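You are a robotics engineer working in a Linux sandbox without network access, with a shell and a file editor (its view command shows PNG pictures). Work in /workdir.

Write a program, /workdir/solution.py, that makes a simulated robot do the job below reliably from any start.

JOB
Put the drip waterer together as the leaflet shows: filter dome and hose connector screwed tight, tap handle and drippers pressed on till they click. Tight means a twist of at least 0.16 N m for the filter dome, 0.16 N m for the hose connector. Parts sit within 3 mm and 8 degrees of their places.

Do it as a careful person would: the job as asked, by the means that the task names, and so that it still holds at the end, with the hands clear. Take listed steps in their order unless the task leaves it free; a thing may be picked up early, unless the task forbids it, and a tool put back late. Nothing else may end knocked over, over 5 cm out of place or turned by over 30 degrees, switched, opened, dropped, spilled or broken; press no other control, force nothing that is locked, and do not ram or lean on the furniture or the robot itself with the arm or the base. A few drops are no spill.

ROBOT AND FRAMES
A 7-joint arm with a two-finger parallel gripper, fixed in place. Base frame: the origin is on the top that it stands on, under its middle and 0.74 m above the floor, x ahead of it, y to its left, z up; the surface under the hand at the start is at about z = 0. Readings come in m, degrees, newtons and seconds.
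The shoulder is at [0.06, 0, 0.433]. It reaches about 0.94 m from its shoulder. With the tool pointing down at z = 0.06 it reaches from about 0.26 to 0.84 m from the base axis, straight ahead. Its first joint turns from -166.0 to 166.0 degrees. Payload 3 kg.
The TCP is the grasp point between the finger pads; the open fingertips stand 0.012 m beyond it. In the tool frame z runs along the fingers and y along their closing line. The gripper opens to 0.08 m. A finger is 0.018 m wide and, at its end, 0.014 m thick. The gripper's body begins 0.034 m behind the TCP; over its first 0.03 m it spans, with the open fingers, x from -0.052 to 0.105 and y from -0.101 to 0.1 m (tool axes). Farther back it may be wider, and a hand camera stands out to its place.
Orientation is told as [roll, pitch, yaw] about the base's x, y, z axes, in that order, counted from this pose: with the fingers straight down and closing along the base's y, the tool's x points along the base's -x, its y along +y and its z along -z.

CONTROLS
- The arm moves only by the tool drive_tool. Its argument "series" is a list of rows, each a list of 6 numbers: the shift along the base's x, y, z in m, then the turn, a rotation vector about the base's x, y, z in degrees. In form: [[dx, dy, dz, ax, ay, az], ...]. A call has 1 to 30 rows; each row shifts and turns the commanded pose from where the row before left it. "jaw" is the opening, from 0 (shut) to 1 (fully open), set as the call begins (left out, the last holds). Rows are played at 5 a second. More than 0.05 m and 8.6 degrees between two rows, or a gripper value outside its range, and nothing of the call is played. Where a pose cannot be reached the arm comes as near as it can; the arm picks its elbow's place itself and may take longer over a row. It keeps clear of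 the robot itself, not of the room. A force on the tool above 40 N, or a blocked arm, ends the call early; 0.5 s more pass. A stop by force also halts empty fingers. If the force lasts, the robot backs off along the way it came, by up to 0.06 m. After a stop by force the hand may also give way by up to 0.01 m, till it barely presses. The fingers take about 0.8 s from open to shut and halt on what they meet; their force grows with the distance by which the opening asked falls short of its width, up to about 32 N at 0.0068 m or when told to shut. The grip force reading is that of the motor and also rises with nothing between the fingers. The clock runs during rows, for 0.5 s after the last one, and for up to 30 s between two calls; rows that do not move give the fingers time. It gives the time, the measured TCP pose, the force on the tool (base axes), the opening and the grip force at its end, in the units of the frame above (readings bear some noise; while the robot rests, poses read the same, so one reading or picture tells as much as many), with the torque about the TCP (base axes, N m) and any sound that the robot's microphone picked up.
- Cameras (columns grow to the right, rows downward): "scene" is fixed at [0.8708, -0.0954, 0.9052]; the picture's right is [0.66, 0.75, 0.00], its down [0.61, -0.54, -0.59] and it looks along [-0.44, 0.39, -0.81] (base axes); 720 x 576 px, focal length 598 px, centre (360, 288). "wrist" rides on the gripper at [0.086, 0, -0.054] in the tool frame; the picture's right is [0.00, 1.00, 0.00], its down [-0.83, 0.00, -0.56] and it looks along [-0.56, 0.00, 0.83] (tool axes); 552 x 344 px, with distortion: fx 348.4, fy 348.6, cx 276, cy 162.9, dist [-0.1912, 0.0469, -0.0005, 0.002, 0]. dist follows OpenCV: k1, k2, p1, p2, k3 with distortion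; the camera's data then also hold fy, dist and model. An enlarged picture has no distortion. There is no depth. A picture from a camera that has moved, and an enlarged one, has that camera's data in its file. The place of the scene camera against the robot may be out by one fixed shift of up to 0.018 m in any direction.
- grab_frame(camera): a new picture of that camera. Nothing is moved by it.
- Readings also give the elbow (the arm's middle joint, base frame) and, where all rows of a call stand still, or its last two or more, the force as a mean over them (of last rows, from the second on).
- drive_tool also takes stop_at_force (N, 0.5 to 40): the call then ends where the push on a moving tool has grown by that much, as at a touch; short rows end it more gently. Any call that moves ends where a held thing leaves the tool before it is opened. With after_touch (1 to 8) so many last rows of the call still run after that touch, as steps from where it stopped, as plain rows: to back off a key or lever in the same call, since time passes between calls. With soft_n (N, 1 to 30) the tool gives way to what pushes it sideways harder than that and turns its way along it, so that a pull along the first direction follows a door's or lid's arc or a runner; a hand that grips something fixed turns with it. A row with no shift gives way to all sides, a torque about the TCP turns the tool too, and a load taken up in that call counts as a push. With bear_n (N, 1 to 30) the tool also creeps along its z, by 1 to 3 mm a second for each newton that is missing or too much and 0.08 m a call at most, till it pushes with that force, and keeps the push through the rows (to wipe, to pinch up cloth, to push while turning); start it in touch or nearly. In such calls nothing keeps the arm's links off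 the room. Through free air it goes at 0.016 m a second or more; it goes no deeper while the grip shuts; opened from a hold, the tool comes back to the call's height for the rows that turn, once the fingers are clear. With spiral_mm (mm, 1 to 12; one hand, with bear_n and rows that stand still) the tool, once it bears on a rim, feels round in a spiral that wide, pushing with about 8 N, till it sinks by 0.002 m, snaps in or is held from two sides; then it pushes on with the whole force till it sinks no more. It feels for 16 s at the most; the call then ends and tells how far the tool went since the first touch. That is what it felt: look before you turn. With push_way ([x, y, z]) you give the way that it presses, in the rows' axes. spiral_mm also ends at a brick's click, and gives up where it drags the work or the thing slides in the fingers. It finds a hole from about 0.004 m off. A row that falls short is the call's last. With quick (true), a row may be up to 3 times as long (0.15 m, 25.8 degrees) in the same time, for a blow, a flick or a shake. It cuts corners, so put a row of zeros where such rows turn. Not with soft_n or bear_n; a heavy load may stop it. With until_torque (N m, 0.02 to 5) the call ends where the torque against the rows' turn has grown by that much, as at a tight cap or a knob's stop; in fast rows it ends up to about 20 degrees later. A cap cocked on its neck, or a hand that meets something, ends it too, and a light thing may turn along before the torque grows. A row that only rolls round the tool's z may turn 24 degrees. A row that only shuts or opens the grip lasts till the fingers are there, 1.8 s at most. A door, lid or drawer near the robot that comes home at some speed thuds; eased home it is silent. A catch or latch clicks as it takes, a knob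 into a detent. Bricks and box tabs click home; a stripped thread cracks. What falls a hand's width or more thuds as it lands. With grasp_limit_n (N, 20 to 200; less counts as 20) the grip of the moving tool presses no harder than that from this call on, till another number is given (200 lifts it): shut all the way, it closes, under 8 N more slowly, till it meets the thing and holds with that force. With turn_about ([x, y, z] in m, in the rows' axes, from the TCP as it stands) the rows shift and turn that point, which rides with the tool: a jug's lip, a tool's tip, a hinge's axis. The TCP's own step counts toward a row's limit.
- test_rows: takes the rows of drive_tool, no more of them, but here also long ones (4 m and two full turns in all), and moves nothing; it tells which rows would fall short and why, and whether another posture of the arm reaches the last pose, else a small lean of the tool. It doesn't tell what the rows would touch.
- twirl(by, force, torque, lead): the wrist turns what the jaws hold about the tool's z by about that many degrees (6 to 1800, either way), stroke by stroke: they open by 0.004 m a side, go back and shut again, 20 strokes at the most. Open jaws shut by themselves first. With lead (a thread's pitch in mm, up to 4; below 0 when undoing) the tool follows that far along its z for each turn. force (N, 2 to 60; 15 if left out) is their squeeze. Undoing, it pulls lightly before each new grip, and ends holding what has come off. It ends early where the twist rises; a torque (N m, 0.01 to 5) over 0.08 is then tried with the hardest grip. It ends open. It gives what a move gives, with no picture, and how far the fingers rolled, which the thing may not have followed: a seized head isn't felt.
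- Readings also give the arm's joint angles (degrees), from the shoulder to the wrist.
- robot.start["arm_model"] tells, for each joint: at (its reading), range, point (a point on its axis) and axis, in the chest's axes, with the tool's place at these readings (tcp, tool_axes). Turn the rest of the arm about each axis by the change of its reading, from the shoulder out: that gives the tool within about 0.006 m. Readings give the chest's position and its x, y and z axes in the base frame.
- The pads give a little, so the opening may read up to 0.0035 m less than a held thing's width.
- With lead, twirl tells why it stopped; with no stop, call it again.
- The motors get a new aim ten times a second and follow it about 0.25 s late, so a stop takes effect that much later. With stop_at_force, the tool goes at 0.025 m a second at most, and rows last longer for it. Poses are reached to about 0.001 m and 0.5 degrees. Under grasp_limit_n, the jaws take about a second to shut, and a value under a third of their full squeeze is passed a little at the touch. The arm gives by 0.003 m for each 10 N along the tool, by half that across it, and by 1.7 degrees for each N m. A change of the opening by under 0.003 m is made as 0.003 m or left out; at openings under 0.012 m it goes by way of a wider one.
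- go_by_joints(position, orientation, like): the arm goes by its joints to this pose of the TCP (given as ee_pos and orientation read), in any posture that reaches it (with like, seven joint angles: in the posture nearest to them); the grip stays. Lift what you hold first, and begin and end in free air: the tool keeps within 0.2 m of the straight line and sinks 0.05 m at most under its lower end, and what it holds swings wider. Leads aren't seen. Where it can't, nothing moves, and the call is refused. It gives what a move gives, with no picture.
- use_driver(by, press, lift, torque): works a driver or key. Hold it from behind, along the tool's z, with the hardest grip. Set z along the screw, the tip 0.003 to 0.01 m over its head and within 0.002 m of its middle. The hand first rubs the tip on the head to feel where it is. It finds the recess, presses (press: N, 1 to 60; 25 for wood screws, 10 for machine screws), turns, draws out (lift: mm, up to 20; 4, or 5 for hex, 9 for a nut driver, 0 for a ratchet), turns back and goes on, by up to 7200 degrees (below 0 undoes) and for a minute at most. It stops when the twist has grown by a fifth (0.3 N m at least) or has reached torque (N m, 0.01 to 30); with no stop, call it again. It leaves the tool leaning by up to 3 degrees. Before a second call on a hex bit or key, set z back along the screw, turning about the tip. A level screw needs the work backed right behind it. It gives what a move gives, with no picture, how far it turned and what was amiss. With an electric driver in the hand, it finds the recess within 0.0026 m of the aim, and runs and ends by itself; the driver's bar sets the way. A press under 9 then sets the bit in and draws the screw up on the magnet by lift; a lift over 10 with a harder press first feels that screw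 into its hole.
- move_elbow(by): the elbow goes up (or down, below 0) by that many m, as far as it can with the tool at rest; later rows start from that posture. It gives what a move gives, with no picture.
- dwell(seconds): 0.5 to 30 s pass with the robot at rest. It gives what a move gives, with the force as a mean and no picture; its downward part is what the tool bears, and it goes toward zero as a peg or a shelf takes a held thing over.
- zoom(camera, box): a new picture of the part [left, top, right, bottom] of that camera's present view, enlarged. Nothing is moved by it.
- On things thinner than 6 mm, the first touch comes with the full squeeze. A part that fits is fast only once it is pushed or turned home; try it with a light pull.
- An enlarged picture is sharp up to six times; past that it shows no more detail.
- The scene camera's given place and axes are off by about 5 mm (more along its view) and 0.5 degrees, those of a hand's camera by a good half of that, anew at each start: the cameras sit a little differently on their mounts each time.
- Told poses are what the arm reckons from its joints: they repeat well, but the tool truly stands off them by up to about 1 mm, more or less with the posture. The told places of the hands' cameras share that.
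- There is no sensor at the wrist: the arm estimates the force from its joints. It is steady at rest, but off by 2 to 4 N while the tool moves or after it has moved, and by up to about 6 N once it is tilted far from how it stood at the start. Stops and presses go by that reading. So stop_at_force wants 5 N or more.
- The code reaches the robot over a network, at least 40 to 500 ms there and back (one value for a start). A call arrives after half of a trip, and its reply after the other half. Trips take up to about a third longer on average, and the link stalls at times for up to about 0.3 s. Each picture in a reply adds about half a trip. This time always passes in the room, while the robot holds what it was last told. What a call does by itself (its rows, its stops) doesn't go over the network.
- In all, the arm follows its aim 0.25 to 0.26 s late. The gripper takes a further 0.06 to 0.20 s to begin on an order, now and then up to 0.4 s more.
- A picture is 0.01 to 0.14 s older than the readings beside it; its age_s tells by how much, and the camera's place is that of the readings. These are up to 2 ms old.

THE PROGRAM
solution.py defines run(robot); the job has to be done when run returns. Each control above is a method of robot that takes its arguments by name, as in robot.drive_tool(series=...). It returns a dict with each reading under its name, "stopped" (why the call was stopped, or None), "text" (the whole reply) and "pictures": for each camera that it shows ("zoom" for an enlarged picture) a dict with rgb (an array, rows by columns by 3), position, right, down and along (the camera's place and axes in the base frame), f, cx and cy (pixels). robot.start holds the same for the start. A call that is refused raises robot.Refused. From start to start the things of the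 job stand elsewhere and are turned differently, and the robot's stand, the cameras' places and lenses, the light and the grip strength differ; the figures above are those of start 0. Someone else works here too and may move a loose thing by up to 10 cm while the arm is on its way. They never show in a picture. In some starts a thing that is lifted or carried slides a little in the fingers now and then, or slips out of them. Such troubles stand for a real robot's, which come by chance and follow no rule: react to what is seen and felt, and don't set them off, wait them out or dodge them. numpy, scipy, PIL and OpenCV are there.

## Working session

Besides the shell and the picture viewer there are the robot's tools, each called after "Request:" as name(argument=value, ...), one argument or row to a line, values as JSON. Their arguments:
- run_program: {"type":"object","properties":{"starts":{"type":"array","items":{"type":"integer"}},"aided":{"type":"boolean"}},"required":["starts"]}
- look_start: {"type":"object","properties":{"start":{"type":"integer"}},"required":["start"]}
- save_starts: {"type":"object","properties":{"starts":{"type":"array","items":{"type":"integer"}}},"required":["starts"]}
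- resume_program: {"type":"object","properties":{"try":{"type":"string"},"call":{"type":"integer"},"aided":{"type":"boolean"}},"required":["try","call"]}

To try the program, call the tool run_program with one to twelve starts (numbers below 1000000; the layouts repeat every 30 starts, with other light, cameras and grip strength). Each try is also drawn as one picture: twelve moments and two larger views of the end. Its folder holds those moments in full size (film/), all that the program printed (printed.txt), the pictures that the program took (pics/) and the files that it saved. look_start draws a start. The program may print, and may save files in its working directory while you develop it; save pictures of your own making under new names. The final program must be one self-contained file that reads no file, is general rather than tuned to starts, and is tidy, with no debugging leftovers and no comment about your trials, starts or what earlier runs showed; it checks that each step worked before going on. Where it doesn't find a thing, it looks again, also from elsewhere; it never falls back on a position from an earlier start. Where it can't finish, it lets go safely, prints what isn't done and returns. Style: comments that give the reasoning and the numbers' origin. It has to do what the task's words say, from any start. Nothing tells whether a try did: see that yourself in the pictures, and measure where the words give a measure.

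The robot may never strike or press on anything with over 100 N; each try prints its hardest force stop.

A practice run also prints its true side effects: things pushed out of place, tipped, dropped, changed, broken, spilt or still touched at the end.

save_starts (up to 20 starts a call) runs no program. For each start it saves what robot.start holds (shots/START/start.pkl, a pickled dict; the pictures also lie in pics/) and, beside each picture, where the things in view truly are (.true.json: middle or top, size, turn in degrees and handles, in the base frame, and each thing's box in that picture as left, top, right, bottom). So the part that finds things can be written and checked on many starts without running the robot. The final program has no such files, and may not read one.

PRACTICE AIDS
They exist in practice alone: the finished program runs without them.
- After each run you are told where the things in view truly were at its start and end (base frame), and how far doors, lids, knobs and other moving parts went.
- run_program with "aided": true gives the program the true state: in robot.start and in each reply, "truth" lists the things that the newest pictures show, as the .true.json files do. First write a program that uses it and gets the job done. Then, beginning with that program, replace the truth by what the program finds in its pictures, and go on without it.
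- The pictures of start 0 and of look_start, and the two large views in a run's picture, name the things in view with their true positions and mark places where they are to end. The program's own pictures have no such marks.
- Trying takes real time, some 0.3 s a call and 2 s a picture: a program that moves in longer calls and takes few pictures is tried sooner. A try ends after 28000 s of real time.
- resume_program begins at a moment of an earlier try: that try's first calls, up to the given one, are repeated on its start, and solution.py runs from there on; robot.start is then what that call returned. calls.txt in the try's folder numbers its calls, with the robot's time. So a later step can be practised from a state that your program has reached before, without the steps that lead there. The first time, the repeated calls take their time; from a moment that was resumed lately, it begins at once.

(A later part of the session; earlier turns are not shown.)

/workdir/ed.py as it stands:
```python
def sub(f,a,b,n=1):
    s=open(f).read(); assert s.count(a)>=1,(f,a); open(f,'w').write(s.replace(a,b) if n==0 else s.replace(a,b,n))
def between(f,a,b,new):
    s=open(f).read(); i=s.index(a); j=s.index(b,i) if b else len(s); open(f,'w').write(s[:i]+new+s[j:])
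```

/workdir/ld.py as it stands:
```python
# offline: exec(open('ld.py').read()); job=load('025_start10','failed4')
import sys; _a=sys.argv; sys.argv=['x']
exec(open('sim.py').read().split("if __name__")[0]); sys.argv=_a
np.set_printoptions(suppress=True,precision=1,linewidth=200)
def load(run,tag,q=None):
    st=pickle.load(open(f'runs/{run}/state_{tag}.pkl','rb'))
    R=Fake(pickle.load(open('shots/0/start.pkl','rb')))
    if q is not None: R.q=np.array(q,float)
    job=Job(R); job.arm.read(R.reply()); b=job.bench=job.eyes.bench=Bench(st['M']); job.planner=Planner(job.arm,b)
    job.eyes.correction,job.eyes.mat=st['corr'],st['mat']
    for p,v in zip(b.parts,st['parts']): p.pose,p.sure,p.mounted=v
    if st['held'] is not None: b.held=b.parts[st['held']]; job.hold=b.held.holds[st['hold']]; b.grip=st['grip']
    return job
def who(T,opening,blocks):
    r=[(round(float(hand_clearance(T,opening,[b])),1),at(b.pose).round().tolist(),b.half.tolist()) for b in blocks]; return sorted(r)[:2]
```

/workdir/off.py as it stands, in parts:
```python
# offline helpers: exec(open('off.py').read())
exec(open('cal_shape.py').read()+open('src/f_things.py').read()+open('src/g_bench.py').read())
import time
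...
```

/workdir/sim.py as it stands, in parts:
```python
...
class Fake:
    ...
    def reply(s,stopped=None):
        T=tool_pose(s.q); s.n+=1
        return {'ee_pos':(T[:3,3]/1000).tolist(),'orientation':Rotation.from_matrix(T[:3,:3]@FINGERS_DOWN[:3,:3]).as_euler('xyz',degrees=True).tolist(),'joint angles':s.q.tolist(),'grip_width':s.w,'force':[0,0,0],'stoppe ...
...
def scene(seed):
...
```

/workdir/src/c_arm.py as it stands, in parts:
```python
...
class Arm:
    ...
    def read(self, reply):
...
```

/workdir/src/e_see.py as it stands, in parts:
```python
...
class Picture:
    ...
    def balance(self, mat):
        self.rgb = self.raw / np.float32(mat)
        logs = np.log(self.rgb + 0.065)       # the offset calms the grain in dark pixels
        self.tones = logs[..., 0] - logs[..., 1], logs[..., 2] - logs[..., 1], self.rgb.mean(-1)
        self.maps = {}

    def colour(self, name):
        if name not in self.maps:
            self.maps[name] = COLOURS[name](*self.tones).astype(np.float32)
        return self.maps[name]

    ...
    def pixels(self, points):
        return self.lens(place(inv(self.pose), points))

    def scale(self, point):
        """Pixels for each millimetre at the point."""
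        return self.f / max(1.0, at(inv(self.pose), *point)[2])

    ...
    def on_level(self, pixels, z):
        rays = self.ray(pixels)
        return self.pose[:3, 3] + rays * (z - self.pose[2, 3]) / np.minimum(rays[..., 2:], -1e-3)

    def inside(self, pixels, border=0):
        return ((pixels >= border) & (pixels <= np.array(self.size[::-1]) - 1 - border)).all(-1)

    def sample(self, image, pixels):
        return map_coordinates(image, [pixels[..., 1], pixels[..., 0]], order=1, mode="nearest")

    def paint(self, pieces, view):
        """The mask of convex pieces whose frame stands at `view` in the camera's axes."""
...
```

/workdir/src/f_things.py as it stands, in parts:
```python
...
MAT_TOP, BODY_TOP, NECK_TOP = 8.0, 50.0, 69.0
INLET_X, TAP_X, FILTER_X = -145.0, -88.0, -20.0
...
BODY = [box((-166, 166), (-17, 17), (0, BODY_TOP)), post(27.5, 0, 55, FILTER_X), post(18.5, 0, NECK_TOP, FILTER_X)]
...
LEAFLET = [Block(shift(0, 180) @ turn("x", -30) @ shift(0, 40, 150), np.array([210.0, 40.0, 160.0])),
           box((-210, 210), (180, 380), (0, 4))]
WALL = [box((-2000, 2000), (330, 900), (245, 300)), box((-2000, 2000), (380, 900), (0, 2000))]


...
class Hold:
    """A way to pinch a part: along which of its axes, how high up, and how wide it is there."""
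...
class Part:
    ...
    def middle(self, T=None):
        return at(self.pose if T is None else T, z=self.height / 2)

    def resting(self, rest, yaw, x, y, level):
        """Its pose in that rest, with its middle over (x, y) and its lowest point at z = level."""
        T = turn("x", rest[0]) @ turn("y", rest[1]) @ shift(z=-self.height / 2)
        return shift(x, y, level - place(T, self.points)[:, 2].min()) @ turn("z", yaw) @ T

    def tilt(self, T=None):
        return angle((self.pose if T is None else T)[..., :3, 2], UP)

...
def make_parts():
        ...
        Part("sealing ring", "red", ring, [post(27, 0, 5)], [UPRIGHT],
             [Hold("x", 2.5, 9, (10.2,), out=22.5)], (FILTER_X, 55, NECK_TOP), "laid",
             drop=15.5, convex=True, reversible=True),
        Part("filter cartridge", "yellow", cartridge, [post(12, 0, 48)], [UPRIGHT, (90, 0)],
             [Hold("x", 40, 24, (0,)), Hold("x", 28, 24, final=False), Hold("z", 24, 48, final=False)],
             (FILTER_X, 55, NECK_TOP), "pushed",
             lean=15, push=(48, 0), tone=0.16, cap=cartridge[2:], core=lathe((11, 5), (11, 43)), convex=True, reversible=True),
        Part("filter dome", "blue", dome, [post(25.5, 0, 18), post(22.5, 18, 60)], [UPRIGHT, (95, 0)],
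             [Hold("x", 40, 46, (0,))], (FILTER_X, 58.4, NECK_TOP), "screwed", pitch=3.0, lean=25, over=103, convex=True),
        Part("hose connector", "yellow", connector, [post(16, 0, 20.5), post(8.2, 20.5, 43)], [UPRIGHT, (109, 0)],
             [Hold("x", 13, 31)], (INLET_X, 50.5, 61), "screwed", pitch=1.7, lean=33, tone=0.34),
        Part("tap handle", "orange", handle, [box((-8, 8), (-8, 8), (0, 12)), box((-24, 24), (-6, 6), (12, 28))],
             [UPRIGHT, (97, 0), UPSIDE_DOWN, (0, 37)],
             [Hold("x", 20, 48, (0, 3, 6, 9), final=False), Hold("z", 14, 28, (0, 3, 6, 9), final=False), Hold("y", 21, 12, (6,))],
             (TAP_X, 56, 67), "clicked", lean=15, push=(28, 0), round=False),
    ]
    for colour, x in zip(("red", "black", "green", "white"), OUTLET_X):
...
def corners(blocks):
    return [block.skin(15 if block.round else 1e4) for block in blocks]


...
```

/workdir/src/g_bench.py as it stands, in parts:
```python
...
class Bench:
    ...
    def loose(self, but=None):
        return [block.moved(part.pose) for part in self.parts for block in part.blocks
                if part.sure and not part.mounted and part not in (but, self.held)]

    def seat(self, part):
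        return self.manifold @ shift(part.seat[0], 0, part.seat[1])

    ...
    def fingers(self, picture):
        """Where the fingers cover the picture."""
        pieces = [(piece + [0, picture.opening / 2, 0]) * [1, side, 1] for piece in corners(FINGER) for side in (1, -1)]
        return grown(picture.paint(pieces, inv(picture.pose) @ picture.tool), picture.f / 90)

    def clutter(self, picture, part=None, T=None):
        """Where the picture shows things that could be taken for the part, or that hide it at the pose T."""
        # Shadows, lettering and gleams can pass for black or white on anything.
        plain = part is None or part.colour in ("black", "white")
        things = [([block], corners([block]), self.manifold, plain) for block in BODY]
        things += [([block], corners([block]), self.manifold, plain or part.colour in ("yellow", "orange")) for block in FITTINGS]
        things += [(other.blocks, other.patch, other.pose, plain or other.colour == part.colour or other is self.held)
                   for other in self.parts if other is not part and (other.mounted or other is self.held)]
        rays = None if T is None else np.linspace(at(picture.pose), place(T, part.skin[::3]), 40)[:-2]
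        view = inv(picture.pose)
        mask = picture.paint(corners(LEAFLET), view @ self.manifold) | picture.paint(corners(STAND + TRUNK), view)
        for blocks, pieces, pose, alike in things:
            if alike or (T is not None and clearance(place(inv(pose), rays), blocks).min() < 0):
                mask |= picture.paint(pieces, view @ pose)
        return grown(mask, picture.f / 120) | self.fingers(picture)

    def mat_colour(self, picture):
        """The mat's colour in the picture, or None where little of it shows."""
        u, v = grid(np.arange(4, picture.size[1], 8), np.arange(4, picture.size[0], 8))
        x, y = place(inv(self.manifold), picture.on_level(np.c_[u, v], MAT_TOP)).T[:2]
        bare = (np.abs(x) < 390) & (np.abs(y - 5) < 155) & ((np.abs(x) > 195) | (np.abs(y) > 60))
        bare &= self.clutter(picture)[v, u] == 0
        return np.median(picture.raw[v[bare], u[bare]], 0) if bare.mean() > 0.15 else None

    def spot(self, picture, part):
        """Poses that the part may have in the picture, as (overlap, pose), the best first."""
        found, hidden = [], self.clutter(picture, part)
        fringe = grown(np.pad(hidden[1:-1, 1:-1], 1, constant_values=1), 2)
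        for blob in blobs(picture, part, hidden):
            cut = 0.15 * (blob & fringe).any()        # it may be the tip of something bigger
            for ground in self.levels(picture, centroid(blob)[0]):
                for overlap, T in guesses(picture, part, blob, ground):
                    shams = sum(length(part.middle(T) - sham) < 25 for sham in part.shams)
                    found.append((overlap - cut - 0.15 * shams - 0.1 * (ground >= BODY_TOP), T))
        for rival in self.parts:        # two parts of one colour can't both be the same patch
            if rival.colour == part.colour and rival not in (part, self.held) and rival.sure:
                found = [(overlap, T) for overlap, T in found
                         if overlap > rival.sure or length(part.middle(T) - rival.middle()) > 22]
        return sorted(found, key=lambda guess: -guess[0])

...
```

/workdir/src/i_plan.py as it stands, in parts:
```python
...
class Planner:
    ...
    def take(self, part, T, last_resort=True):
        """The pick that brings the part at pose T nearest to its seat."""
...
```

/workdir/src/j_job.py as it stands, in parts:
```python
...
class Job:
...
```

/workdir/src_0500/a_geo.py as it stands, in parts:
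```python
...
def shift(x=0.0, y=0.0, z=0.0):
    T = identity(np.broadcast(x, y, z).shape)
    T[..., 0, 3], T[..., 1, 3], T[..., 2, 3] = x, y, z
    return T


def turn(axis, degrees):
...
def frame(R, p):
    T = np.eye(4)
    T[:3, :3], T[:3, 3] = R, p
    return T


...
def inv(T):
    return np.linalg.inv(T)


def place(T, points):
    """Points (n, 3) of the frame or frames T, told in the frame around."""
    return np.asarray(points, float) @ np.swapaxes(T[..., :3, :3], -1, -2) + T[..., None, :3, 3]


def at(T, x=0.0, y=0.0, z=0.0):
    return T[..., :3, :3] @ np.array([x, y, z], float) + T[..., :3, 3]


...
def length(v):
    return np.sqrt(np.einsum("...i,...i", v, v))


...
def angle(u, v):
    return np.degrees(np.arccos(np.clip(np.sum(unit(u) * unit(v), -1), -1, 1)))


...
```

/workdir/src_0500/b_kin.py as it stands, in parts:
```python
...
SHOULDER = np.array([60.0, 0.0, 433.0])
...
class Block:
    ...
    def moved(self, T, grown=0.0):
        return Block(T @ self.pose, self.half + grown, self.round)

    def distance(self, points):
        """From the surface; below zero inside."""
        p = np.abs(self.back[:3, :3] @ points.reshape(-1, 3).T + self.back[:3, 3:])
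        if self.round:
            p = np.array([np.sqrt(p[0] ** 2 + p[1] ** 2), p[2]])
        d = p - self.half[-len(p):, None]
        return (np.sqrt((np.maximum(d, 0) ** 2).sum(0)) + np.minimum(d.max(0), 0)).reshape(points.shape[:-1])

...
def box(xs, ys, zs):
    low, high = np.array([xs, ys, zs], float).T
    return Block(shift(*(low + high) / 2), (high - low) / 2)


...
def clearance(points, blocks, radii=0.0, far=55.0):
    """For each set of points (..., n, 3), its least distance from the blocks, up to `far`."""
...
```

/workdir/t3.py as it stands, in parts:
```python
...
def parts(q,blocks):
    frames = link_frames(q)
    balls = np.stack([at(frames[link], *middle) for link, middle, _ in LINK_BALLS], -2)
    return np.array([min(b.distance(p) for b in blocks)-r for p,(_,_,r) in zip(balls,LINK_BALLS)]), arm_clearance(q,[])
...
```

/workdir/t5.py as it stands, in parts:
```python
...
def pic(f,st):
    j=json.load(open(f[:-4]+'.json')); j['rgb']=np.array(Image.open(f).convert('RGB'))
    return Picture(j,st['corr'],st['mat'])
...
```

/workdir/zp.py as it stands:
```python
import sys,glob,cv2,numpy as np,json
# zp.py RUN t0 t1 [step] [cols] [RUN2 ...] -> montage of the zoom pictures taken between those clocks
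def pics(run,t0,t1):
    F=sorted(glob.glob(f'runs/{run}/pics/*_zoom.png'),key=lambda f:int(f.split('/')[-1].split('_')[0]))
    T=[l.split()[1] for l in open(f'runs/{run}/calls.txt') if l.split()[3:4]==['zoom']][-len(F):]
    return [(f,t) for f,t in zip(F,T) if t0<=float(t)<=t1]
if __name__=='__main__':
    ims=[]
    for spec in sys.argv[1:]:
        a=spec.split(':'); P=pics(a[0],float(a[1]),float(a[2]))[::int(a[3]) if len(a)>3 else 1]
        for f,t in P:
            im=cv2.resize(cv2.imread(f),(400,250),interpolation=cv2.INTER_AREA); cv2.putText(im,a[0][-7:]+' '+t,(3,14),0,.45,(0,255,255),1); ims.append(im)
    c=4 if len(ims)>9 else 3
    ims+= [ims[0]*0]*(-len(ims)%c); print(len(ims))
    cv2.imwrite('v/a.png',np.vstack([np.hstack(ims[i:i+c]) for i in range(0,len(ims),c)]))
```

View /workdir/v/a.png

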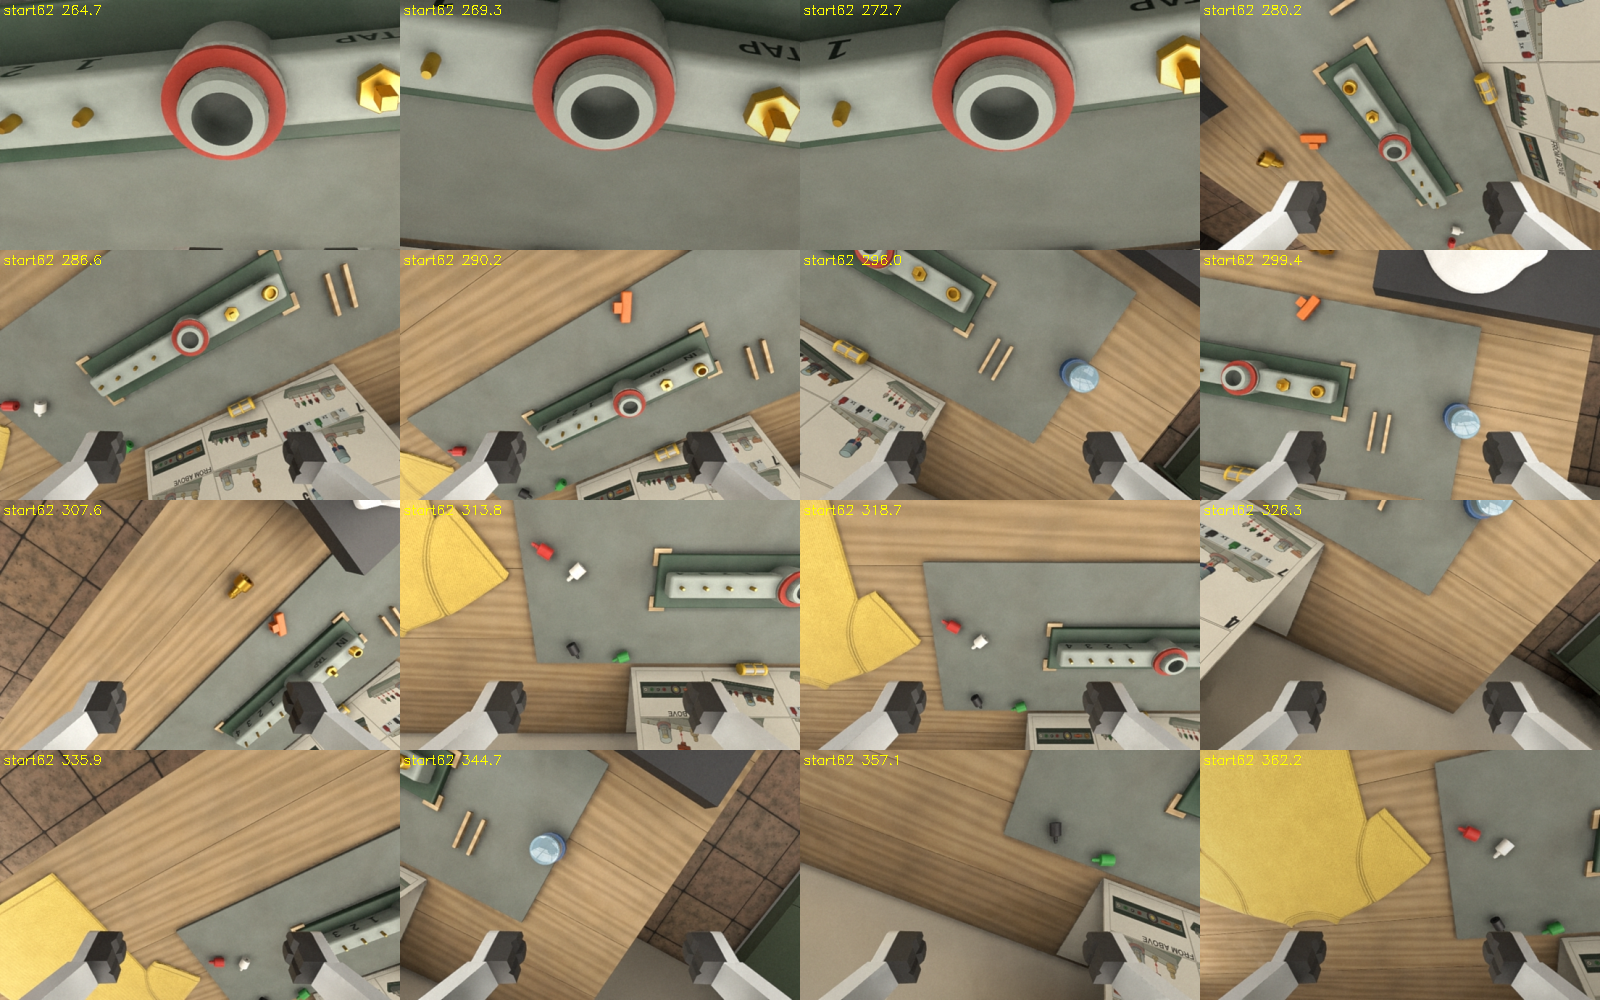

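```bash
cd /workdir && cat ed.py t12.py t5.py mc.py
```

```text
def sub(f,a,b,n=1):
    s=open(f).read(); assert s.count(a)>=1,(f,a); open(f,'w').write(s.replace(a,b) if n==0 else s.replace(a,b,n))
def between(f,a,b,new):
    s=open(f).read(); i=s.index(a); j=s.index(b,i) if b else len(s); open(f,'w').write(s[:i]+new+s[j:])
from t5 import *
from zp import pics
import time
import t5; t5.log=lambda *a:print(*a); t5.show=lambda *a:0
run='026_start39'; st=pickle.load(open(f'runs/{run}/state_hover1.pkl','rb')); B=Bench(st['M'])
for p,v in zip(B.parts,st['parts']): p.pose,p.sure,p.mounted=v
c=B.parts[1]; c.sure=0
def get(f):
    p=pic(f,st); p.tool=p.told@inv(st['mount']); p.opening=80
    m=B.mat_colour(p)
    if m is not None: p.balance(m)
    return p
P=[get(f) for f,t in pics(run,150,175)]
for p in P:
    s=B.spot(p,c)[:1]; print(round(p.f),at(p.pose).round(),[(round(o,2),c.middle(T).round(),c.tilt(T).round()) for o,T in s])
c.pose=B.spot(P[0],c)[0][1]; t=time.time()
T=B.measure(P[:2],c); print(c.middle(T),c.tilt(T),time.time()-t)
t=time.time(); F=sorted(free_guesses(P[:2],c,[next(blobs(p,c,B.clutter(p,c))) for p in P[:2]]),key=lambda g:-g[0]); print([(round(o,2),c.middle(T).round(),c.tilt(T).round()) for o,T in F[:3]],time.time()-t)
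import glob,pickle,json,sys
exec(''.join(open(f).read() for f in sorted(glob.glob('src/?_*.py'))))
from PIL import Image
log=lambda *a:None
np.set_printoptions(suppress=True,precision=2,linewidth=200)
def pic(f,st):
    j=json.load(open(f[:-4]+'.json')); j['rgb']=np.array(Image.open(f).convert('RGB'))
    return Picture(j,st['corr'],st['mat'])
if __name__=='__main__':
    st=pickle.load(open('runs/020_start0/state_done2.pkl','rb'))
    F=sorted(glob.glob('runs/020_start0/pics/*zoom.png')); P=[]
    c=np.array([471,136,29.])
    for f in F[-90:]:
        p=pic(f,st)
        if p.f>380 and p.inside(p.pixels(c),110) and all(angle(p.pose[:3,2],q.pose[:3,2])>15 for q in P): P.append(p); print(f,p.f,p.pose[:3,2])
    T0=shift(*c)@turn('z',-120.9+90)@turn('x',104)@shift(z=-29.5)
    def mk(s): return [lathe((s[0],0),(s[0],s[1])),lathe((s[2],s[1]),(s[3],s[4]-s[6]),(s[3]-s[5],s[4]),(10,s[4]+s[7]))]
    s=np.array([25.2,17.6,22.3,22.3,56.2,1.4,2.2,0]); x=np.zeros(6+3*len(P))
    def run(s,x,reach):
        S=[Sight(p,mk(s),'blue',lambda x,k=k,p=p:inv(p.pose)@shift(*x[6+3*k:9+3*k])@T0@shift(z=29.5)@step(x[:6])@shift(z=-29.5)) for k,p in enumerate(P)]
        x,_=fit(S,[5,5,5,10,10,1]+[.3]*(3*len(P)),reach,x); return S,x
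    S,x=run(s,x,8); print(x[:6],[round(q.support,2) for q in S])
    for it in range(0):
        found=[q.edges(x,1.5 if it<2 else .8) for q in S]
        def res(v):
            out=[]
            for q,(pts,nr,e,w,mm) in zip(S,found):
                px=np.vstack([q.picture.lens(place(q.view(v[8:]),pc)) for pc in mk(v[:8])]); n=len(mk(s)[0])
                own=(pts[:,2]<s[1]+.01)&(length(pts[:,:2])>s[0]-1)
                sup=np.where(own,(px[:n]@nr.T).max(0),(px[n:]@nr.T).max(0))
                out.append((sup-np.sum(e*nr,1))*mm*np.sqrt(w))
            return np.r_[np.concatenate(out),v[14:]*2,v[13]]
        r=least_squares(res,np.r_[s,x],loss='cauchy',f_scale=.3); s,x=r.x[:8],r.x[8:]
        S,x=run(s,x,2); print(s,x[:6],[round(q.support,2) for q in S], at(T0@shift(z=29.5)@step(x[:6])@shift(z=-29.5),z=s[4]/2))
    ims=[]
    for q in S[:6]:
        p=q.picture; im=cv2.resize(np.uint8(np.clip(p.raw,0,255))[:,:,::-1],None,fx=1.5,fy=1.5)
        for u in p.lens(place(q.view(x),q.outline(x)[0])): cv2.circle(im,tuple(int(k) for k in np.rint(u*1.5+.25)),0,(255,0,255),-1)
        u=p.pixels(c[None])[0]*1.5; ims.append(cv2.getRectSubPix(im,(420,420),tuple(map(float,u))))
    cv2.imwrite('v/a.png',np.vstack([np.hstack(ims[:3]),np.hstack(ims[3:6])]))
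# fallen parts: can they be taken?  python mc.py from to
exec(open('ld.py').read())
def fallen(seed):
    rng=np.random.default_rng(seed); B,st=scene(seed%11); M=B.manifold
    k=rng.choice([1,1,2,3,3,4,4,5,6,7,8,5,6,7,8]); p=B.parts[k]
    for q in B.parts[:k]: q.mounted=True; q.pose=B.seat(q)
    high=[b for b in B.obstacles(but=p) if at(b.pose,z=b.half[2])[2]>1]+STAND
    def rest(T):
        P=place(T,p.skin); L=place(inv(M),P); g=np.where((np.abs(L[:,0])<400)&(L[:,1]>-160)&(L[:,1]<170),8.,0)
        c=at(inv(M),*p.middle(T)); on=abs(c[0])<400 and -160<c[1]<170
        return shift(z=(8. if on else 0)-place(T,p.points)[:,2].min())@T
    def room(T):
        P=place(T,p.points if len(p.points)<250 else p.points[::2]); P=P[P[:,2]>P[:,2].min()+1.5]
        return clearance(P,high)
    while True:
        a=p.middle(); b=at(B.seat(p)); c=a+rng.uniform()**2*(b-a)+np.r_[rng.normal(0,25,2),0]
        yaw=rng.uniform(0,360); T=rest(p.resting(p.rests[1],yaw,c[0],c[1],8.))
        if room(T)>1: break
    d=unit(np.cross(T[:3,2],UP))*rng.choice([-1,1]); far=rng.exponential(90 if k in(1,5,6,7,8) else 25); hit=False
    for s in range(int(far)):
        N=rest(shift(*d)@T)
        if room(N)<0.3:
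            hit=True
            for tries in range(rng.choice([0,60])):   # swings round to lie along it
                N=rest(shift(*d*.7)@p.nudged(T,np.r_[rng.normal(0,.5,2),0,0,0,rng.normal(0,5)]))
                if room(N)>0.3: T=N
            break
        T=N
    p.pose=T
    R=Fake(st); job=Job(R); job.arm.read(R.reply()); job.bench=job.eyes.bench=B; job.planner=Planner(job.arm,B)
    return job,p,hit
def test(seed):
    job,p,hit=fallen(seed); t=time.time(); m=job.planner.take(p,p.pose); M=job.bench.manifold
    return m is not None,f'{seed} {p.name} hit={hit} at {at(inv(M),*p.middle()).round()} hd {heading((inv(M)@p.pose)[:2,2]):.0f} r{length(p.middle()[:2]-SHOULDER[:2]):.0f} base {p.middle()[:2].round()} {time.time()-t:.0f}s',hit
if __name__=='__main__':
    from multiprocessing import Pool
    seeds=range(int(sys.argv[1]),int(sys.argv[2])) if len(sys.argv)==3 else [int(x) for x in sys.argv[1].split(',')]
    R=Pool().map(test,seeds,1)
    for ok,l,_ in R:
        if not ok: print(l)
    print(sum(r[0] for r in R),'of',len(R),'hits',sum(r[2] for r in R))
```

```bash
cd /workdir && python - <<'E'
from ed import *
sub('src/f_things.py','''           box((-210, 210), (180, 380), (0, 4))]
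''','''           box((-210, 210), (180, 380), (0, 4))]
LEAFLET_TOP = LEAFLET[0].moved(shift(0, 40, 70))      # too high up for a part to show in front of it
''')
sub('src/f_things.py','''[Hold("x", 40, 46, (0,))], (FILTER_X, 58.4, NECK_TOP), "screwed", pitch=3.0, lean=25, over=103, convex=True),''',
'''[Hold("x", 40, 46, (0,)), Hold("z", 30, 60, (16, 19), final=False)],      # endwise it is held by its rim
             (FILTER_X, 58.4, NECK_TOP), "screwed", pitch=3.0, lean=25, over=103, convex=True),''')
sub('src/g_bench.py','''for block in BODY]
        things += [([block], corners([block]), self.manifold, plain or''','''for block in BODY + LEAFLET[:1]]
        things += [([block], corners([block]), self.manifold, plain or''')
sub('src/g_bench.py','picture.paint(corners(LEAFLET), view @ self.manifold)','picture.paint(corners([LEAFLET_TOP]), view @ self.manifold)')
sub('src/g_bench.py','''        for rival in self.parts:        # two''','''        leaflet = LEAFLET[0].moved(self.manifold)         # its drawings seem to lie inside it
        found = [(overlap, T) for overlap, T in found if leaflet.distance(part.middle(T)) > 0]
        for rival in self.parts:        # two''')
E
cat > t13.py <<'E'
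from t5 import *
from zp import pics
import time
import t5; t5.log=lambda *a:print(*a); t5.show=lambda *a:0
for run,k,t0,t1 in (('027_start61',2,443,504),('027_start67',2,225,282),('027_start62',1,275,363)):
    st=pickle.load(open(f'runs/{run}/state_failed{k}.pkl','rb')); B=Bench(st['M'])
    for p,v in zip(B.parts,st['parts']): p.pose,p.sure,p.mounted=v
    c=B.parts[k]; c.sure=0
    def get(f):
        p=pic(f,st); p.tool=p.told@inv(st['mount']); p.opening=80
        m=B.mat_colour(p)
        if m is not None: p.balance(m)
        return p
    print(run)
    for f,t in pics(run,t0,t1):
        p=get(f); s=B.spot(p,c)[:1]
        if s: print(t,[(round(o,2),at(inv(B.manifold),*c.middle(T)).round(),c.tilt(T).round()) for o,T in s])
E
python t13.py
```

```text
027_start61
449.1 [(np.float64(0.83), array([-145.,  152.,   33.]), np.float64(95.0))]
451.9 [(np.float64(0.82), array([-144.,  152.,   33.]), np.float64(95.0))]
455.1 [(np.float64(0.82), array([-146.,  151.,   33.]), np.float64(95.0))]
458.8 [(np.float64(0.84), array([-145.,  151.,   33.]), np.float64(95.0))]
461.9 [(np.float64(0.09), array([-126.,  134.,   38.]), np.float64(0.0))]
467.2 [(np.float64(0.47), array([-155.,  156.,   38.]), np.float64(0.0))]
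494.5 [(np.float64(0.81), array([-140.,  151.,   33.]), np.float64(95.0))]
027_start67
232.5 [(np.float64(0.82), array([-176.,  170.,   25.]), np.float64(95.0))]
235.2 [(np.float64(0.83), array([-176.,  169.,   25.]), np.float64(95.0))]
238.3 [(np.float64(0.82), array([-174.,  172.,   25.]), np.float64(95.0))]
242.7 [(np.float64(0.83), array([-178.,  169.,   25.]), np.float64(95.0))]
252.1 [(np.float64(0.82), array([-176.,  163.,   33.]), np.float64(95.0))]
258.4 [(np.float64(0.69), array([-176.,  175.,   25.]), np.float64(95.0))]
262.9 [(np.float64(0.27), array([-185.,  160.,   33.]), np.float64(95.0))]
027_start62
280.2 [(np.float64(0.54), array([-59., 170.,  24.]), np.float64(0.0))]
286.6 [(np.float64(0.28), array([457.,   5.,  12.]), np.float64(90.0))]
296.0 [(np.float64(0.53), array([-60., 161.,  24.]), np.float64(0.0))]
313.8 [(np.float64(0.61), array([ 16., 154.,  24.]), np.float64(0.0))]
```

```bash
cd /workdir && cat > t14.py <<'E'
from t5 import *
from zp import pics
ims=[]
for run,k,ts in (('027_start62',1,(280.2,286.6,296.0,313.8)),('027_start61',2,(449.1,458.8))):
    st=pickle.load(open(f'runs/{run}/state_failed{k}.pkl','rb')); B=Bench(st['M'])
    for p,v in zip(B.parts,st['parts']): p.pose,p.sure,p.mounted=v
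    c=B.parts[k]; c.sure=0
    for t in ts:
        f=pics(run,t-.05,t+.05)[0][0]
        p=pic(f,st); p.tool=p.told@inv(st['mount']); p.opening=80
        m=B.mat_colour(p)
        if m is not None: p.balance(m)
        im=np.uint8(np.clip(p.raw,0,255))[:,:,::-1].copy()
        ctr=p.pixels(at(B.manifold,*((-55,176,18) if k==1 else (-145,152,33)))[None])[0]
        cm=cv2.cvtColor(np.uint8(p.colour(c.colour)*255),cv2.COLOR_GRAY2BGR); cm[B.clutter(p,c)>0,0]=160
        a=cv2.resize(cv2.getRectSubPix(im,(130,110),tuple(map(float,ctr))),None,fx=3,fy=3); b=cv2.resize(cv2.getRectSubPix(cm,(130,110),tuple(map(float,ctr))),None,fx=3,fy=3)
        for y,z,col in ((170,8,(255,0,255)),(180,0,(0,255,0)),(180+.577*50,50,(0,255,255))):
            for u in p.pixels(place(B.manifold,[(x,y,z) for x in range(-210,211,10)])): cv2.circle(a,tuple(int(v) for v in (u-ctr+[65,55])*3),1,col,-1)
        ims+=[a,b]
cv2.imwrite('v/a.png',np.vstack([np.hstack(ims[i:i+4]) for i in range(0,12,4)]))
E
python t14.py
```

```text
(no output)
```

View /workdir/v/a.png

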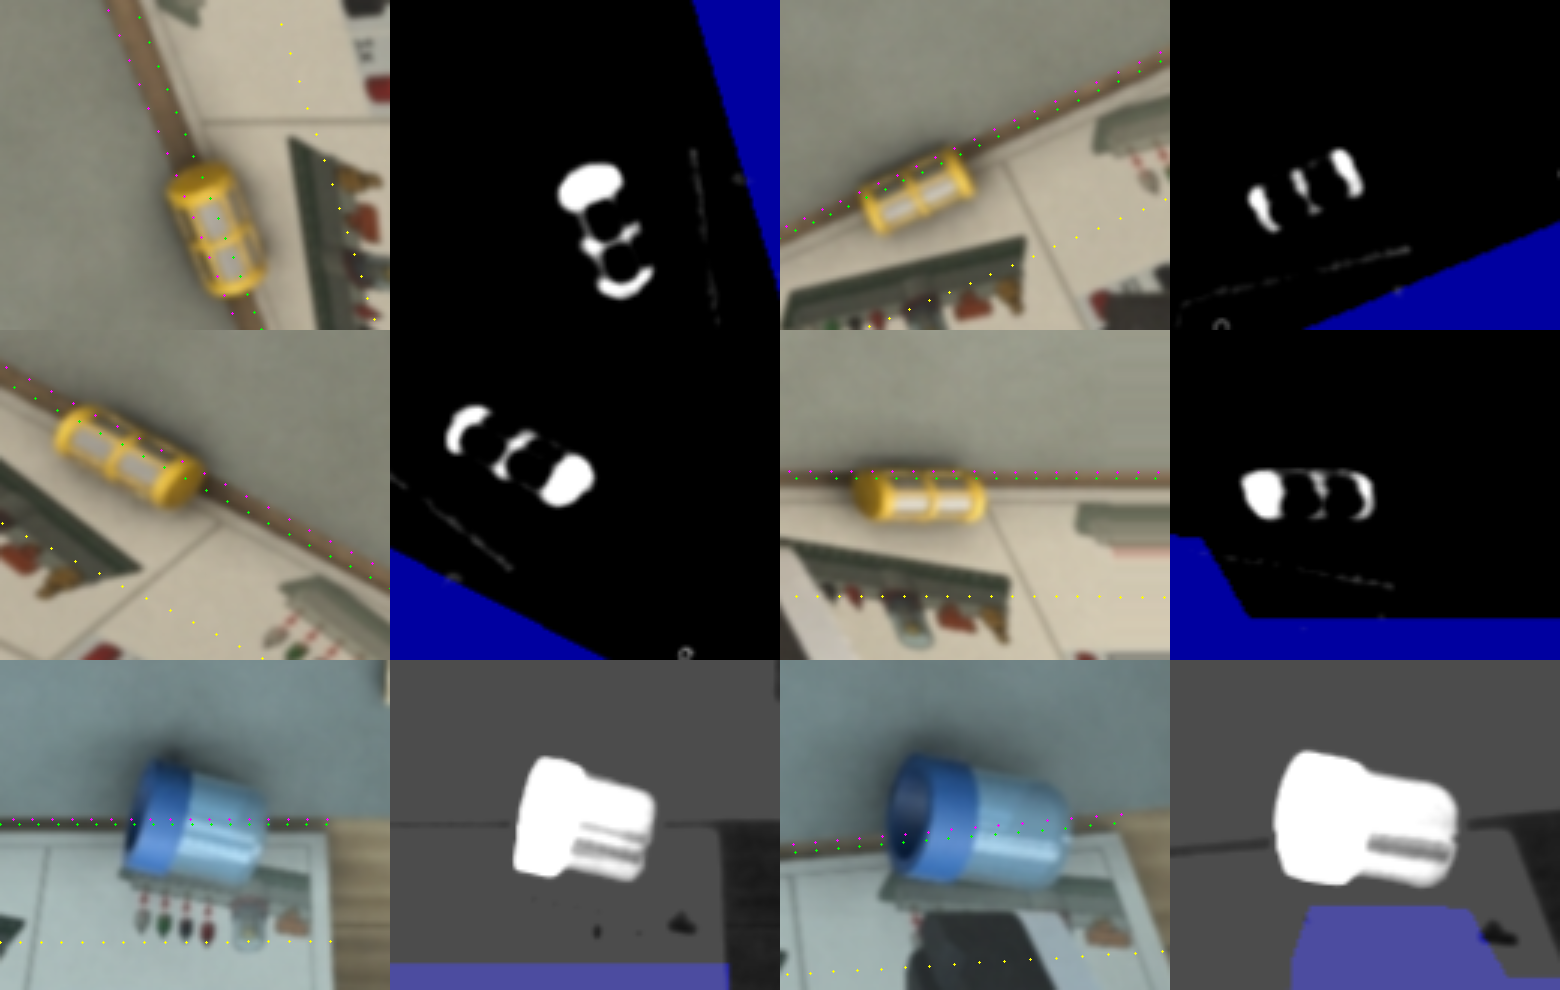

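```bash
cd /workdir && python - <<'E'
from ed import *
between('src/f_things.py','''    gap = int(np.clip(picture.f / 170''','def centroid','''    gaps = [int(np.clip(picture.f / 170, 1, 9)) if part.convex else 1]
    if part.core is not None:       # from afar the cartridge shows as three rings, 18 mm apart
        gaps.append(min(50, int(11 * picture.scale(picture.on_level(np.array(picture.size[::-1]) / 2, MAT_TOP)))))
    for gap in gaps:
        closed = cv2.morphologyEx(mask, cv2.MORPH_CLOSE, cv2.getStructuringElement(cv2.MORPH_ELLIPSE, (2 * gap + 1,) * 2))
        if part.colour in ("black", "white", "blue"):       # drops shadow lines, edges of the mat and grain
            closed = cv2.morphologyEx(closed, cv2.MORPH_OPEN, np.ones((3, 3), np.uint8))
        outlines = cv2.findContours(closed, cv2.RETR_EXTERNAL, cv2.CHAIN_APPROX_SIMPLE)[0]
        for outline in sorted(outlines, key=cv2.contourArea, reverse=True)[:25]:
            if cv2.contourArea(outline) > 25:
                blob = np.zeros_like(mask)
                cv2.fillPoly(blob, [cv2.convexHull(outline) if part.convex else outline], 1)
                yield blob


''')
E
time python t13.py | sed 's/np.float64//g; s/array//g'; cat ld.py; cat t_parts.py | head -40
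```

```text
027_start61
449.1 [((0.83), ([-145.,  152.,   33.]), (95.0))]
451.9 [((0.82), ([-144.,  152.,   33.]), (95.0))]
455.1 [((0.82), ([-146.,  151.,   33.]), (95.0))]
458.8 [((0.84), ([-145.,  151.,   33.]), (95.0))]
461.9 [((0.09), ([-126.,  134.,   38.]), (0.0))]
467.2 [((0.47), ([-155.,  156.,   38.]), (0.0))]
494.5 [((0.81), ([-140.,  151.,   33.]), (95.0))]
027_start67
232.5 [((0.82), ([-176.,  170.,   25.]), (95.0))]
235.2 [((0.83), ([-176.,  169.,   25.]), (95.0))]
238.3 [((0.82), ([-174.,  172.,   25.]), (95.0))]
242.7 [((0.83), ([-178.,  169.,   25.]), (95.0))]
252.1 [((0.82), ([-176.,  163.,   33.]), (95.0))]
258.4 [((0.69), ([-176.,  175.,   25.]), (95.0))]
262.9 [((0.27), ([-185.,  160.,   33.]), (95.0))]
027_start62
280.2 [((0.8), ([-22., 176.,  12.]), (90.0))]
286.6 [((0.78), ([-24., 180.,  12.]), (90.0))]
290.2 [((0.72), ([-25., 182.,  12.]), (90.0))]
296.0 [((0.81), ([-22., 177.,  12.]), (90.0))]
299.4 [((0.67), ([-29., 158.,  24.]), (0.0))]
313.8 [((0.74), ([-32., 180.,  12.]), (90.0))]
# offline: exec(open('ld.py').read()); job=load('025_start10','failed4')
import sys; _a=sys.argv; sys.argv=['x']
exec(open('sim.py').read().split("if __name__")[0]); sys.argv=_a
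np.set_printoptions(suppress=True,precision=1,linewidth=200)
def load(run,tag,q=None):
    st=pickle.load(open(f'runs/{run}/state_{tag}.pkl','rb'))
    R=Fake(pickle.load(open('shots/0/start.pkl','rb')))
    if q is not None: R.q=np.array(q,float)
    job=Job(R); job.arm.read(R.reply()); b=job.bench=job.eyes.bench=Bench(st['M']); job.planner=Planner(job.arm,b)
    job.eyes.correction,job.eyes.mat=st['corr'],st['mat']
    for p,v in zip(b.parts,st['parts']): p.pose,p.sure,p.mounted=v
    if st['held'] is not None: b.held=b.parts[st['held']]; job.hold=b.held.holds[st['hold']]; b.grip=st['grip']
    return job
def who(T,opening,blocks):
    r=[(round(float(hand_clearance(T,opening,[b])),1),at(b.pose).round().tolist(),b.half.tolist()) for b in blocks]; return sorted(r)[:2]
exec(open('off.py').read())
log0=log
for s in range(11):
    B=bench(s);t=time.time();o=[];log=lambda *a:None
    for k in('survey0','survey-270','survey270'): B.notice(pic(s,k))
    for part in B.parts:
        tr=D[s]['truth'].get(part.name);c=1000*np.array(tr['centre'])
        a='NONE' if part.pose is None else f"{part.sure:.2f} e{length((part.middle()-c)[:2]):.0f}"
        T=B.measure([pic(s,part.name)],part)
        b='NONE' if T is None else f"{length((part.middle(T)-c)[:2]):.1f} {(part.middle(T)-c)[2]:+.1f} {part.tilt(T)-tr['tilt']:+.0f}"
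        o.append(a+' '+b)
    print(s,'|'.join(o),round(time.time()-t,1))
real	0m2.225s
user	0m2.327s
sys	0m0.116s
```

```bash
cd /workdir && nproc; (OMP_NUM_THREADS=1 python t_parts.py 2>&1 | cut -c1-260) ; cat > t15.py <<'E'
exec(open('ld.py').read())
def test(a):
    s,k,x,y,z,yaw=a
    B,st=scene(s); M=B.manifold; p=B.parts[k]
    for q in B.parts[:k]: q.mounted=True; q.pose=B.seat(q)
    T=p.resting(p.rests[1],yaw,x,y,0); T=shift(z=z-p.middle(T)[2])@T; p.pose=M@T
    if clearance(place(p.pose,p.skin),B.loose(but=p))<5: return None
    R=Fake(st); job=Job(R); job.arm.read(R.reply()); job.bench=job.eyes.bench=B; job.planner=Planner(job.arm,B)
    t=time.time(); m=job.planner.take(p,p.pose)
    return a,p.name,None if m is None else (m.hold.axis,m.rest,round(m.opening)),round(length(p.middle()[:2]-SHOULDER[:2])),round(time.time()-t)
if __name__=='__main__':
    from multiprocessing import Pool
    rng=np.random.default_rng(0); C=[]
    for s in range(11):
        for k,y,z in ((1,178,15),(2,168,33),(5,180,9.4),(3,170,20),(4,168,16)):
            C.append((s,k,int(rng.uniform(-200,200)),y,z,int(rng.choice([90,-90])+rng.normal(0,3)) if k!=4 else int(rng.uniform(0,360))))
    R=[r for r in Pool().map(test,C,1) if r]
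    for r in sorted(R,key=lambda r:r[0][1]): print(r)
E
OMP_NUM_THREADS=1 python t15.py
```

```text
2
0 0.95 e1 0.5 +0.0 +0|0.90 e2 0.9 -0.2 +0|0.97 e1 1.0 -0.4 +0|0.76 e1 0.4 +0.2 -2|0.93 e0 0.7 +0.4 +0|0.84 e1 0.6 -0.5 -2|0.69 e1 0.3 -0.0 +0|0.76 e1 0.8 -0.1 +0|0.71 e1 0.5 +0.5 -0 1.9
1 0.95 e1 1.4 +0.6 +0|0.86 e6 0.5 -0.6 +0|0.97 e1 0.4 -0.2 +0|0.74 e1 3.1 -2.0 -5|0.92 e1 0.2 +0.0 -1|0.91 e0 0.8 +0.0 -2|0.72 e0 0.6 +0.2 +1|0.82 e1 0.2 -0.3 +0|0.82 e1 0.9 +2.1 +2 1.9
2 0.97 e1 0.7 +0.1 +0|0.73 e7 0.6 -0.2 +0|0.97 e3 2.0 -1.5 +1|0.76 e3 1.7 +0.4 +1|0.94 e2 1.4 -0.3 -0|0.87 e1 1.2 +0.1 -1|0.72 e8 1.1 -0.5 +0|0.72 e3 1.6 -0.0 -1|0.83 e2 2.1 +0.7 -2 1.8
3 0.98 e1 1.2 +0.1 +0|0.91 e1 1.1 -0.1 +0|0.95 e2 0.9 -0.5 +0|0.74 e1 2.5 -0.4 -2|0.88 e1 0.7 +0.0 +1|0.80 e10 4.7 -0.4 -7|0.65 e1 5.2 -0.5 -4|0.77 e1 1.7 +0.9 -4|0.80 e1 4.1 +0.8 -2 1.8
4 0.96 e1 0.8 +0.4 +0|0.61 e1 0.2 -0.0 +0|0.95 e0 0.6 -0.3 +0|0.72 e1 0.1 +0.8 -1|0.87 e2 0.4 +1.1 +1|0.81 e1 0.7 -0.4 +2|0.62 e1 0.1 -0.5 +0|0.77 e6 0.3 +0.5 +1|0.82 e2 0.6 +0.3 -1 1.8
5 0.96 e1 0.1 -0.0 +0|0.90 e0 0.5 -0.2 +0|0.94 e2 0.4 -0.4 +0|0.80 e1 0.5 +0.9 -2|0.83 e1 0.7 +0.0 -0|0.89 e1 0.4 -0.2 -1|0.78 e1 0.8 -0.2 -0|0.85 e0 1.0 +0.4 +0|0.64 e2 0.4 +0.5 -0 1.9
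6 0.95 e1 0.7 +0.1 +0|0.85 e4 0.3 -0.4 +1|0.97 e1 0.5 -0.3 +0|0.82 e0 1.0 +0.4 -5|0.88 e3 0.7 -0.0 -1|0.87 e1 1.1 +0.2 +1|0.71 e5 1.1 -0.8 -1|0.79 e1 1.6 -0.2 +0|0.81 e1 1.1 +0.7 -1 1.7
7 0.95 e0 0.1 +0.4 +0|0.91 e1 1.1 -0.2 +0|0.97 e1 0.4 -0.3 +0|0.74 e1 0.4 +0.6 -1|0.85 e2 3.4 +4.3 +57|0.85 e2 0.5 -0.1 -1|0.82 e1 1.2 -0.8 +0|0.75 e1 0.6 -0.4 +2|0.91 e1 1.0 +0.8 +0 1.6
8 0.96 e1 1.0 +0.1 +0|0.88 e2 1.0 +0.0 +0|0.71 e5 1.1 -0.2 +0|0.78 e2 1.1 +1.0 -3|0.88 e4 0.4 +0.8 -2|0.88 e2 1.3 -0.2 -1|0.70 e3 1.0 -1.2 -1|0.79 e2 0.5 -0.2 +0|0.73 e5 1.3 +0.2 -0 1.7
9 0.98 e1 0.6 +0.3 +0|0.87 e1 0.6 -0.1 +0|0.96 e1 0.5 -0.4 +0|0.75 e2 0.6 -0.1 +1|0.89 e4 0.9 -0.1 -3|0.89 e1 1.4 +0.0 -1|0.66 e2 0.6 -0.7 -0|0.80 e12 1.5 -0.0 +1|0.71 e7 0.8 +0.5 +2 1.7
10 0.97 e1 0.8 +0.2 +0|0.88 e1 0.7 +0.2 +0|0.95 e1 0.4 -0.2 +0|0.78 e1 0.9 +0.4 +1|0.91 e1 1.7 +0.1 -1|0.87 e2 1.3 +0.5 -1|0.72 e1 0.9 -0.1 -1|0.75 e1 0.5 +0.6 +1|0.77 e4 1.0 +0.3 -2 1.6
((0, 1, 54, 178, 15, -88), 'filter cartridge', ('z', (90, 0), 62), 653, 2)
((1, 1, 142, 178, 15, -93), 'filter cartridge', ('z', (90, 0), 54), 446, 17)
((2, 1, 46, 178, 15, -92), 'filter cartridge', ('z', (90, 0), 62), 576, 3)
((3, 1, -5, 178, 15, -87), 'filter cartridge', ('z', (90, 0), 54), 449, 19)
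((4, 1, -166, 178, 15, 91), 'filter cartridge', ('z', (90, 0), 62), 533, 3)
((5, 1, -38, 178, 15, -84), 'filter cartridge', ('z', (90, 0), 54), 584, 20)
((6, 1, -23, 178, 15, 95), 'filter cartridge', ('z', (90, 0), 54), 605, 19)
((7, 1, 84, 178, 15, -88), 'filter cartridge', ('z', (90, 0), 62), 465, 3)
((8, 1, 155, 178, 15, 85), 'filter cartridge', ('z', (90, 0), 54), 724, 20)
((10, 1, 186, 178, 15, 90), 'filter cartridge', ('z', (90, 0), 62), 588, 2)
((0, 2, -193, 168, 33, 88), 'filter dome', ('z', (95, 0), 74), 513, 1)
((1, 2, -129, 168, 33, 88), 'filter dome', ('z', (95, 0), 74), 500, 0)
((2, 2, 192, 168, 33, 88), 'filter dome', ('z', (95, 0), 74), 677, 1)
((3, 2, -56, 168, 33, -93), 'filter dome', ('z', (95, 0), 74), 426, 0)
((4, 2, -104, 168, 33, -90), 'filter dome', ('z', (95, 0), 74), 552, 1)
((5, 2, 32, 168, 33, 90), 'filter dome', ('z', (95, 0), 74), 531, 0)
((6, 2, 198, 168, 33, -91), 'filter dome', ('z', (95, 0), 74), 750, 0)
((7, 2, 91, 168, 33, -92), 'filter dome', ('z', (95, 0), 74), 453, 0)
((8, 2, -107, 168, 33, -88), 'filter dome', ('z', (95, 0), 74), 550, 0)
((9, 2, -193, 168, 33, 89), 'filter dome', ('z', (95, 0), 74), 486, 1)
((10, 2, -103, 168, 33, -90), 'filter dome', ('z', (95, 0), 74), 446, 1)
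((0, 3, 17, 170, 20, -93), 'hose connector', None, 623, 16)
((1, 3, -188, 170, 20, 94), 'hose connector', ('x', (109, 0), 57), 533, 6)
((2, 3, -145, 170, 20, -88), 'hose connector', None, 463, 17)
((3, 3, -43, 170, 20, -90), 'hose connector', None, 431, 20)
((4, 3, -19, 170, 20, 92), 'hose connector', None, 601, 20)
((5, 3, -53, 170, 20, 83), 'hose connector', None, 589, 16)
((6, 3, 11, 170, 20, -91), 'hose connector', None, 619, 19)
((8, 3, -22, 170, 20, 86), 'hose connector', None, 599, 20)
((9, 3, 136, 170, 20, -87), 'hose connector', None, 635, 17)
((10, 3, 34, 170, 20, 88), 'hose connector', None, 495, 18)
((0, 4, 126, 168, 16, 0), 'tap handle', ('x', (0, 0), 62), 696, 0)
((1, 4, 68, 168, 16, 232), 'tap handle', ('z', (97, 0), 50), 438, 2)
((2, 4, 10, 168, 16, 111), 'tap handle', ('z', (97, 0), 46), 545, 1)
((3, 4, -109, 168, 16, 224), 'tap handle', ('z', (97, 0), 54), 419, 3)
((4, 4, -107, 168, 16, 18), 'tap handle', ('x', (0, 0), 62), 550, 0)
((5, 4, 51, 168, 16, 333), 'tap handle', ('x', (97, 0), 62), 520, 1)
((6, 4, -34, 168, 16, 264), 'tap handle', ('z', (97, 0), 42), 590, 1)
((7, 4, -140, 168, 16, 350), 'tap handle', ('x', (0, 0), 62), 563, 0)
((8, 4, -183, 168, 16, 263), 'tap handle', ('z', (97, 0), 42), 517, 1)
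((9, 4, -62, 168, 16, 154), 'tap handle', ('x', (97, 0), 70), 525, 2)
((10, 4, 123, 168, 16, 201), 'tap handle', ('x', (97, 0), 66), 541, 1)
((0, 5, 165, 180, 9.4, -87), 'red dripper', None, 733, 9)
((1, 5, 16, 180, 9.4, 93), 'red dripper', None, 459, 12)
((2, 5, 60, 180, 9.4, -90), 'red dripper', ('z', (89, 0), 39), 587, 5)
((3, 5, -71, 180, 9.4, -87), 'red dripper', None, 436, 11)
((4, 5, -176, 180, 9.4, -88), 'red dripper', None, 531, 12)
((5, 5, 68, 180, 9.4, -86), 'red dripper', None, 520, 11)
((6, 5, -15, 180, 9.4, -83), 'red dripper', None, 611, 11)
((7, 5, 187, 180, 9.4, -85), 'red dripper', None, 448, 12)
((8, 5, 169, 180, 9.4, -93), 'red dripper', None, 736, 11)
((9, 5, 5, 180, 9.4, -92), 'red dripper', None, 567, 11)
((10, 5, -109, 180, 9.4, 90), 'red dripper', None, 456, 11)
```

```bash
cd /workdir && cat > t16.py <<'E'
from t5 import *
from zp import pics
from scipy.optimize import minimize
out=[]
for run in ('027_start62','027_start61','027_start67','026_start41','027_start69'):
    st=pickle.load(open(sorted(glob.glob(f'runs/{run}/state_done*.pkl'))[0],'rb')); B=Bench(st['M']); M=B.manifold
    u,v=np.meshgrid(np.arange(-205,205,1.),np.arange(130,-12,-1.))
    def pts(d,s): return place(M@shift(0,180+d)@turn('x',-s),np.stack([u,0*u,v],-1).reshape(-1,3)).reshape(u.shape+(3,))
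    P=[]
    for f,t in pics(run,0,1500):
        j=json.load(open(f[:-4]+'.json'))
        if j['f']>380: continue
        T=frame(np.c_[j["right"], j["down"], j["along"]], 1000 * np.array(j["position"]))
        if any(length(at(T)-at(q.told))<60 for q in P) or angle(T[:3,2],at(M,0,210,50)-at(T))>38 or at(inv(M),*at(T))[1]>200: continue
        p=pic(f,st); p.tool=p.told@inv(st['mount']); p.opening=80; p.fg=cv2.dilate(B.fingers(p),np.ones((25,25)))
        p.g=p.raw.mean(-1); p.g=p.g-cv2.GaussianBlur(p.g,(0,0),5); P.append(p)
        if len(P)>13: break
    def stack(x):
        X=pts(*x); I=[];W=[]
        for p in P:
            px=p.pixels(X.reshape(-1,3)).reshape(u.shape+(2,)); I.append(p.sample(p.g,px)); W.append(p.inside(px,3)&(p.sample(p.fg,px)==0))
        return np.array(I),np.array(W)
    def cost(x):
        I,W=stack(x); I=np.tanh(I/15)*W; W=W&(v>20); I=I*W
        return -((I.sum(0)**2-(I**2).sum(0)).sum())/max(1,(W.sum(0)**2-W.sum(0)).sum())
    best=min(((cost((d,s)),d,s) for d in range(-6,13,3) for s in(27,30,33)))
    r=minimize(cost,best[1:],method='Nelder-Mead',options=dict(xatol=.1,fatol=1e-4,initial_simplex=np.array(best[1:])+[[0,0],[1.5,0],[0,1]])); print(run,len(P),r.x,r.fun)
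    I,W=stack(r.x); im=np.uint8(np.clip(128+4*(I*W).sum(0)/np.maximum(W.sum(0),1),0,255)); im[130]=0; out.append(cv2.resize(im,None,fx=1.5,fy=1.5))
cv2.imwrite('v/a.png',np.vstack(out))
E
python t16.py
```

```text
027_start62 14 [-0.5  27.84] -0.29248673897786703
027_start61 14 [ 0.34 27.03] -0.41026068475042027
027_start67 12 [ 0.07 27.35] -0.4801496747746746
026_start41 13 [-0.34 27.45] -0.2740371417923971
027_start69 14 [-0.91 28.13] -0.22540952466414627
```

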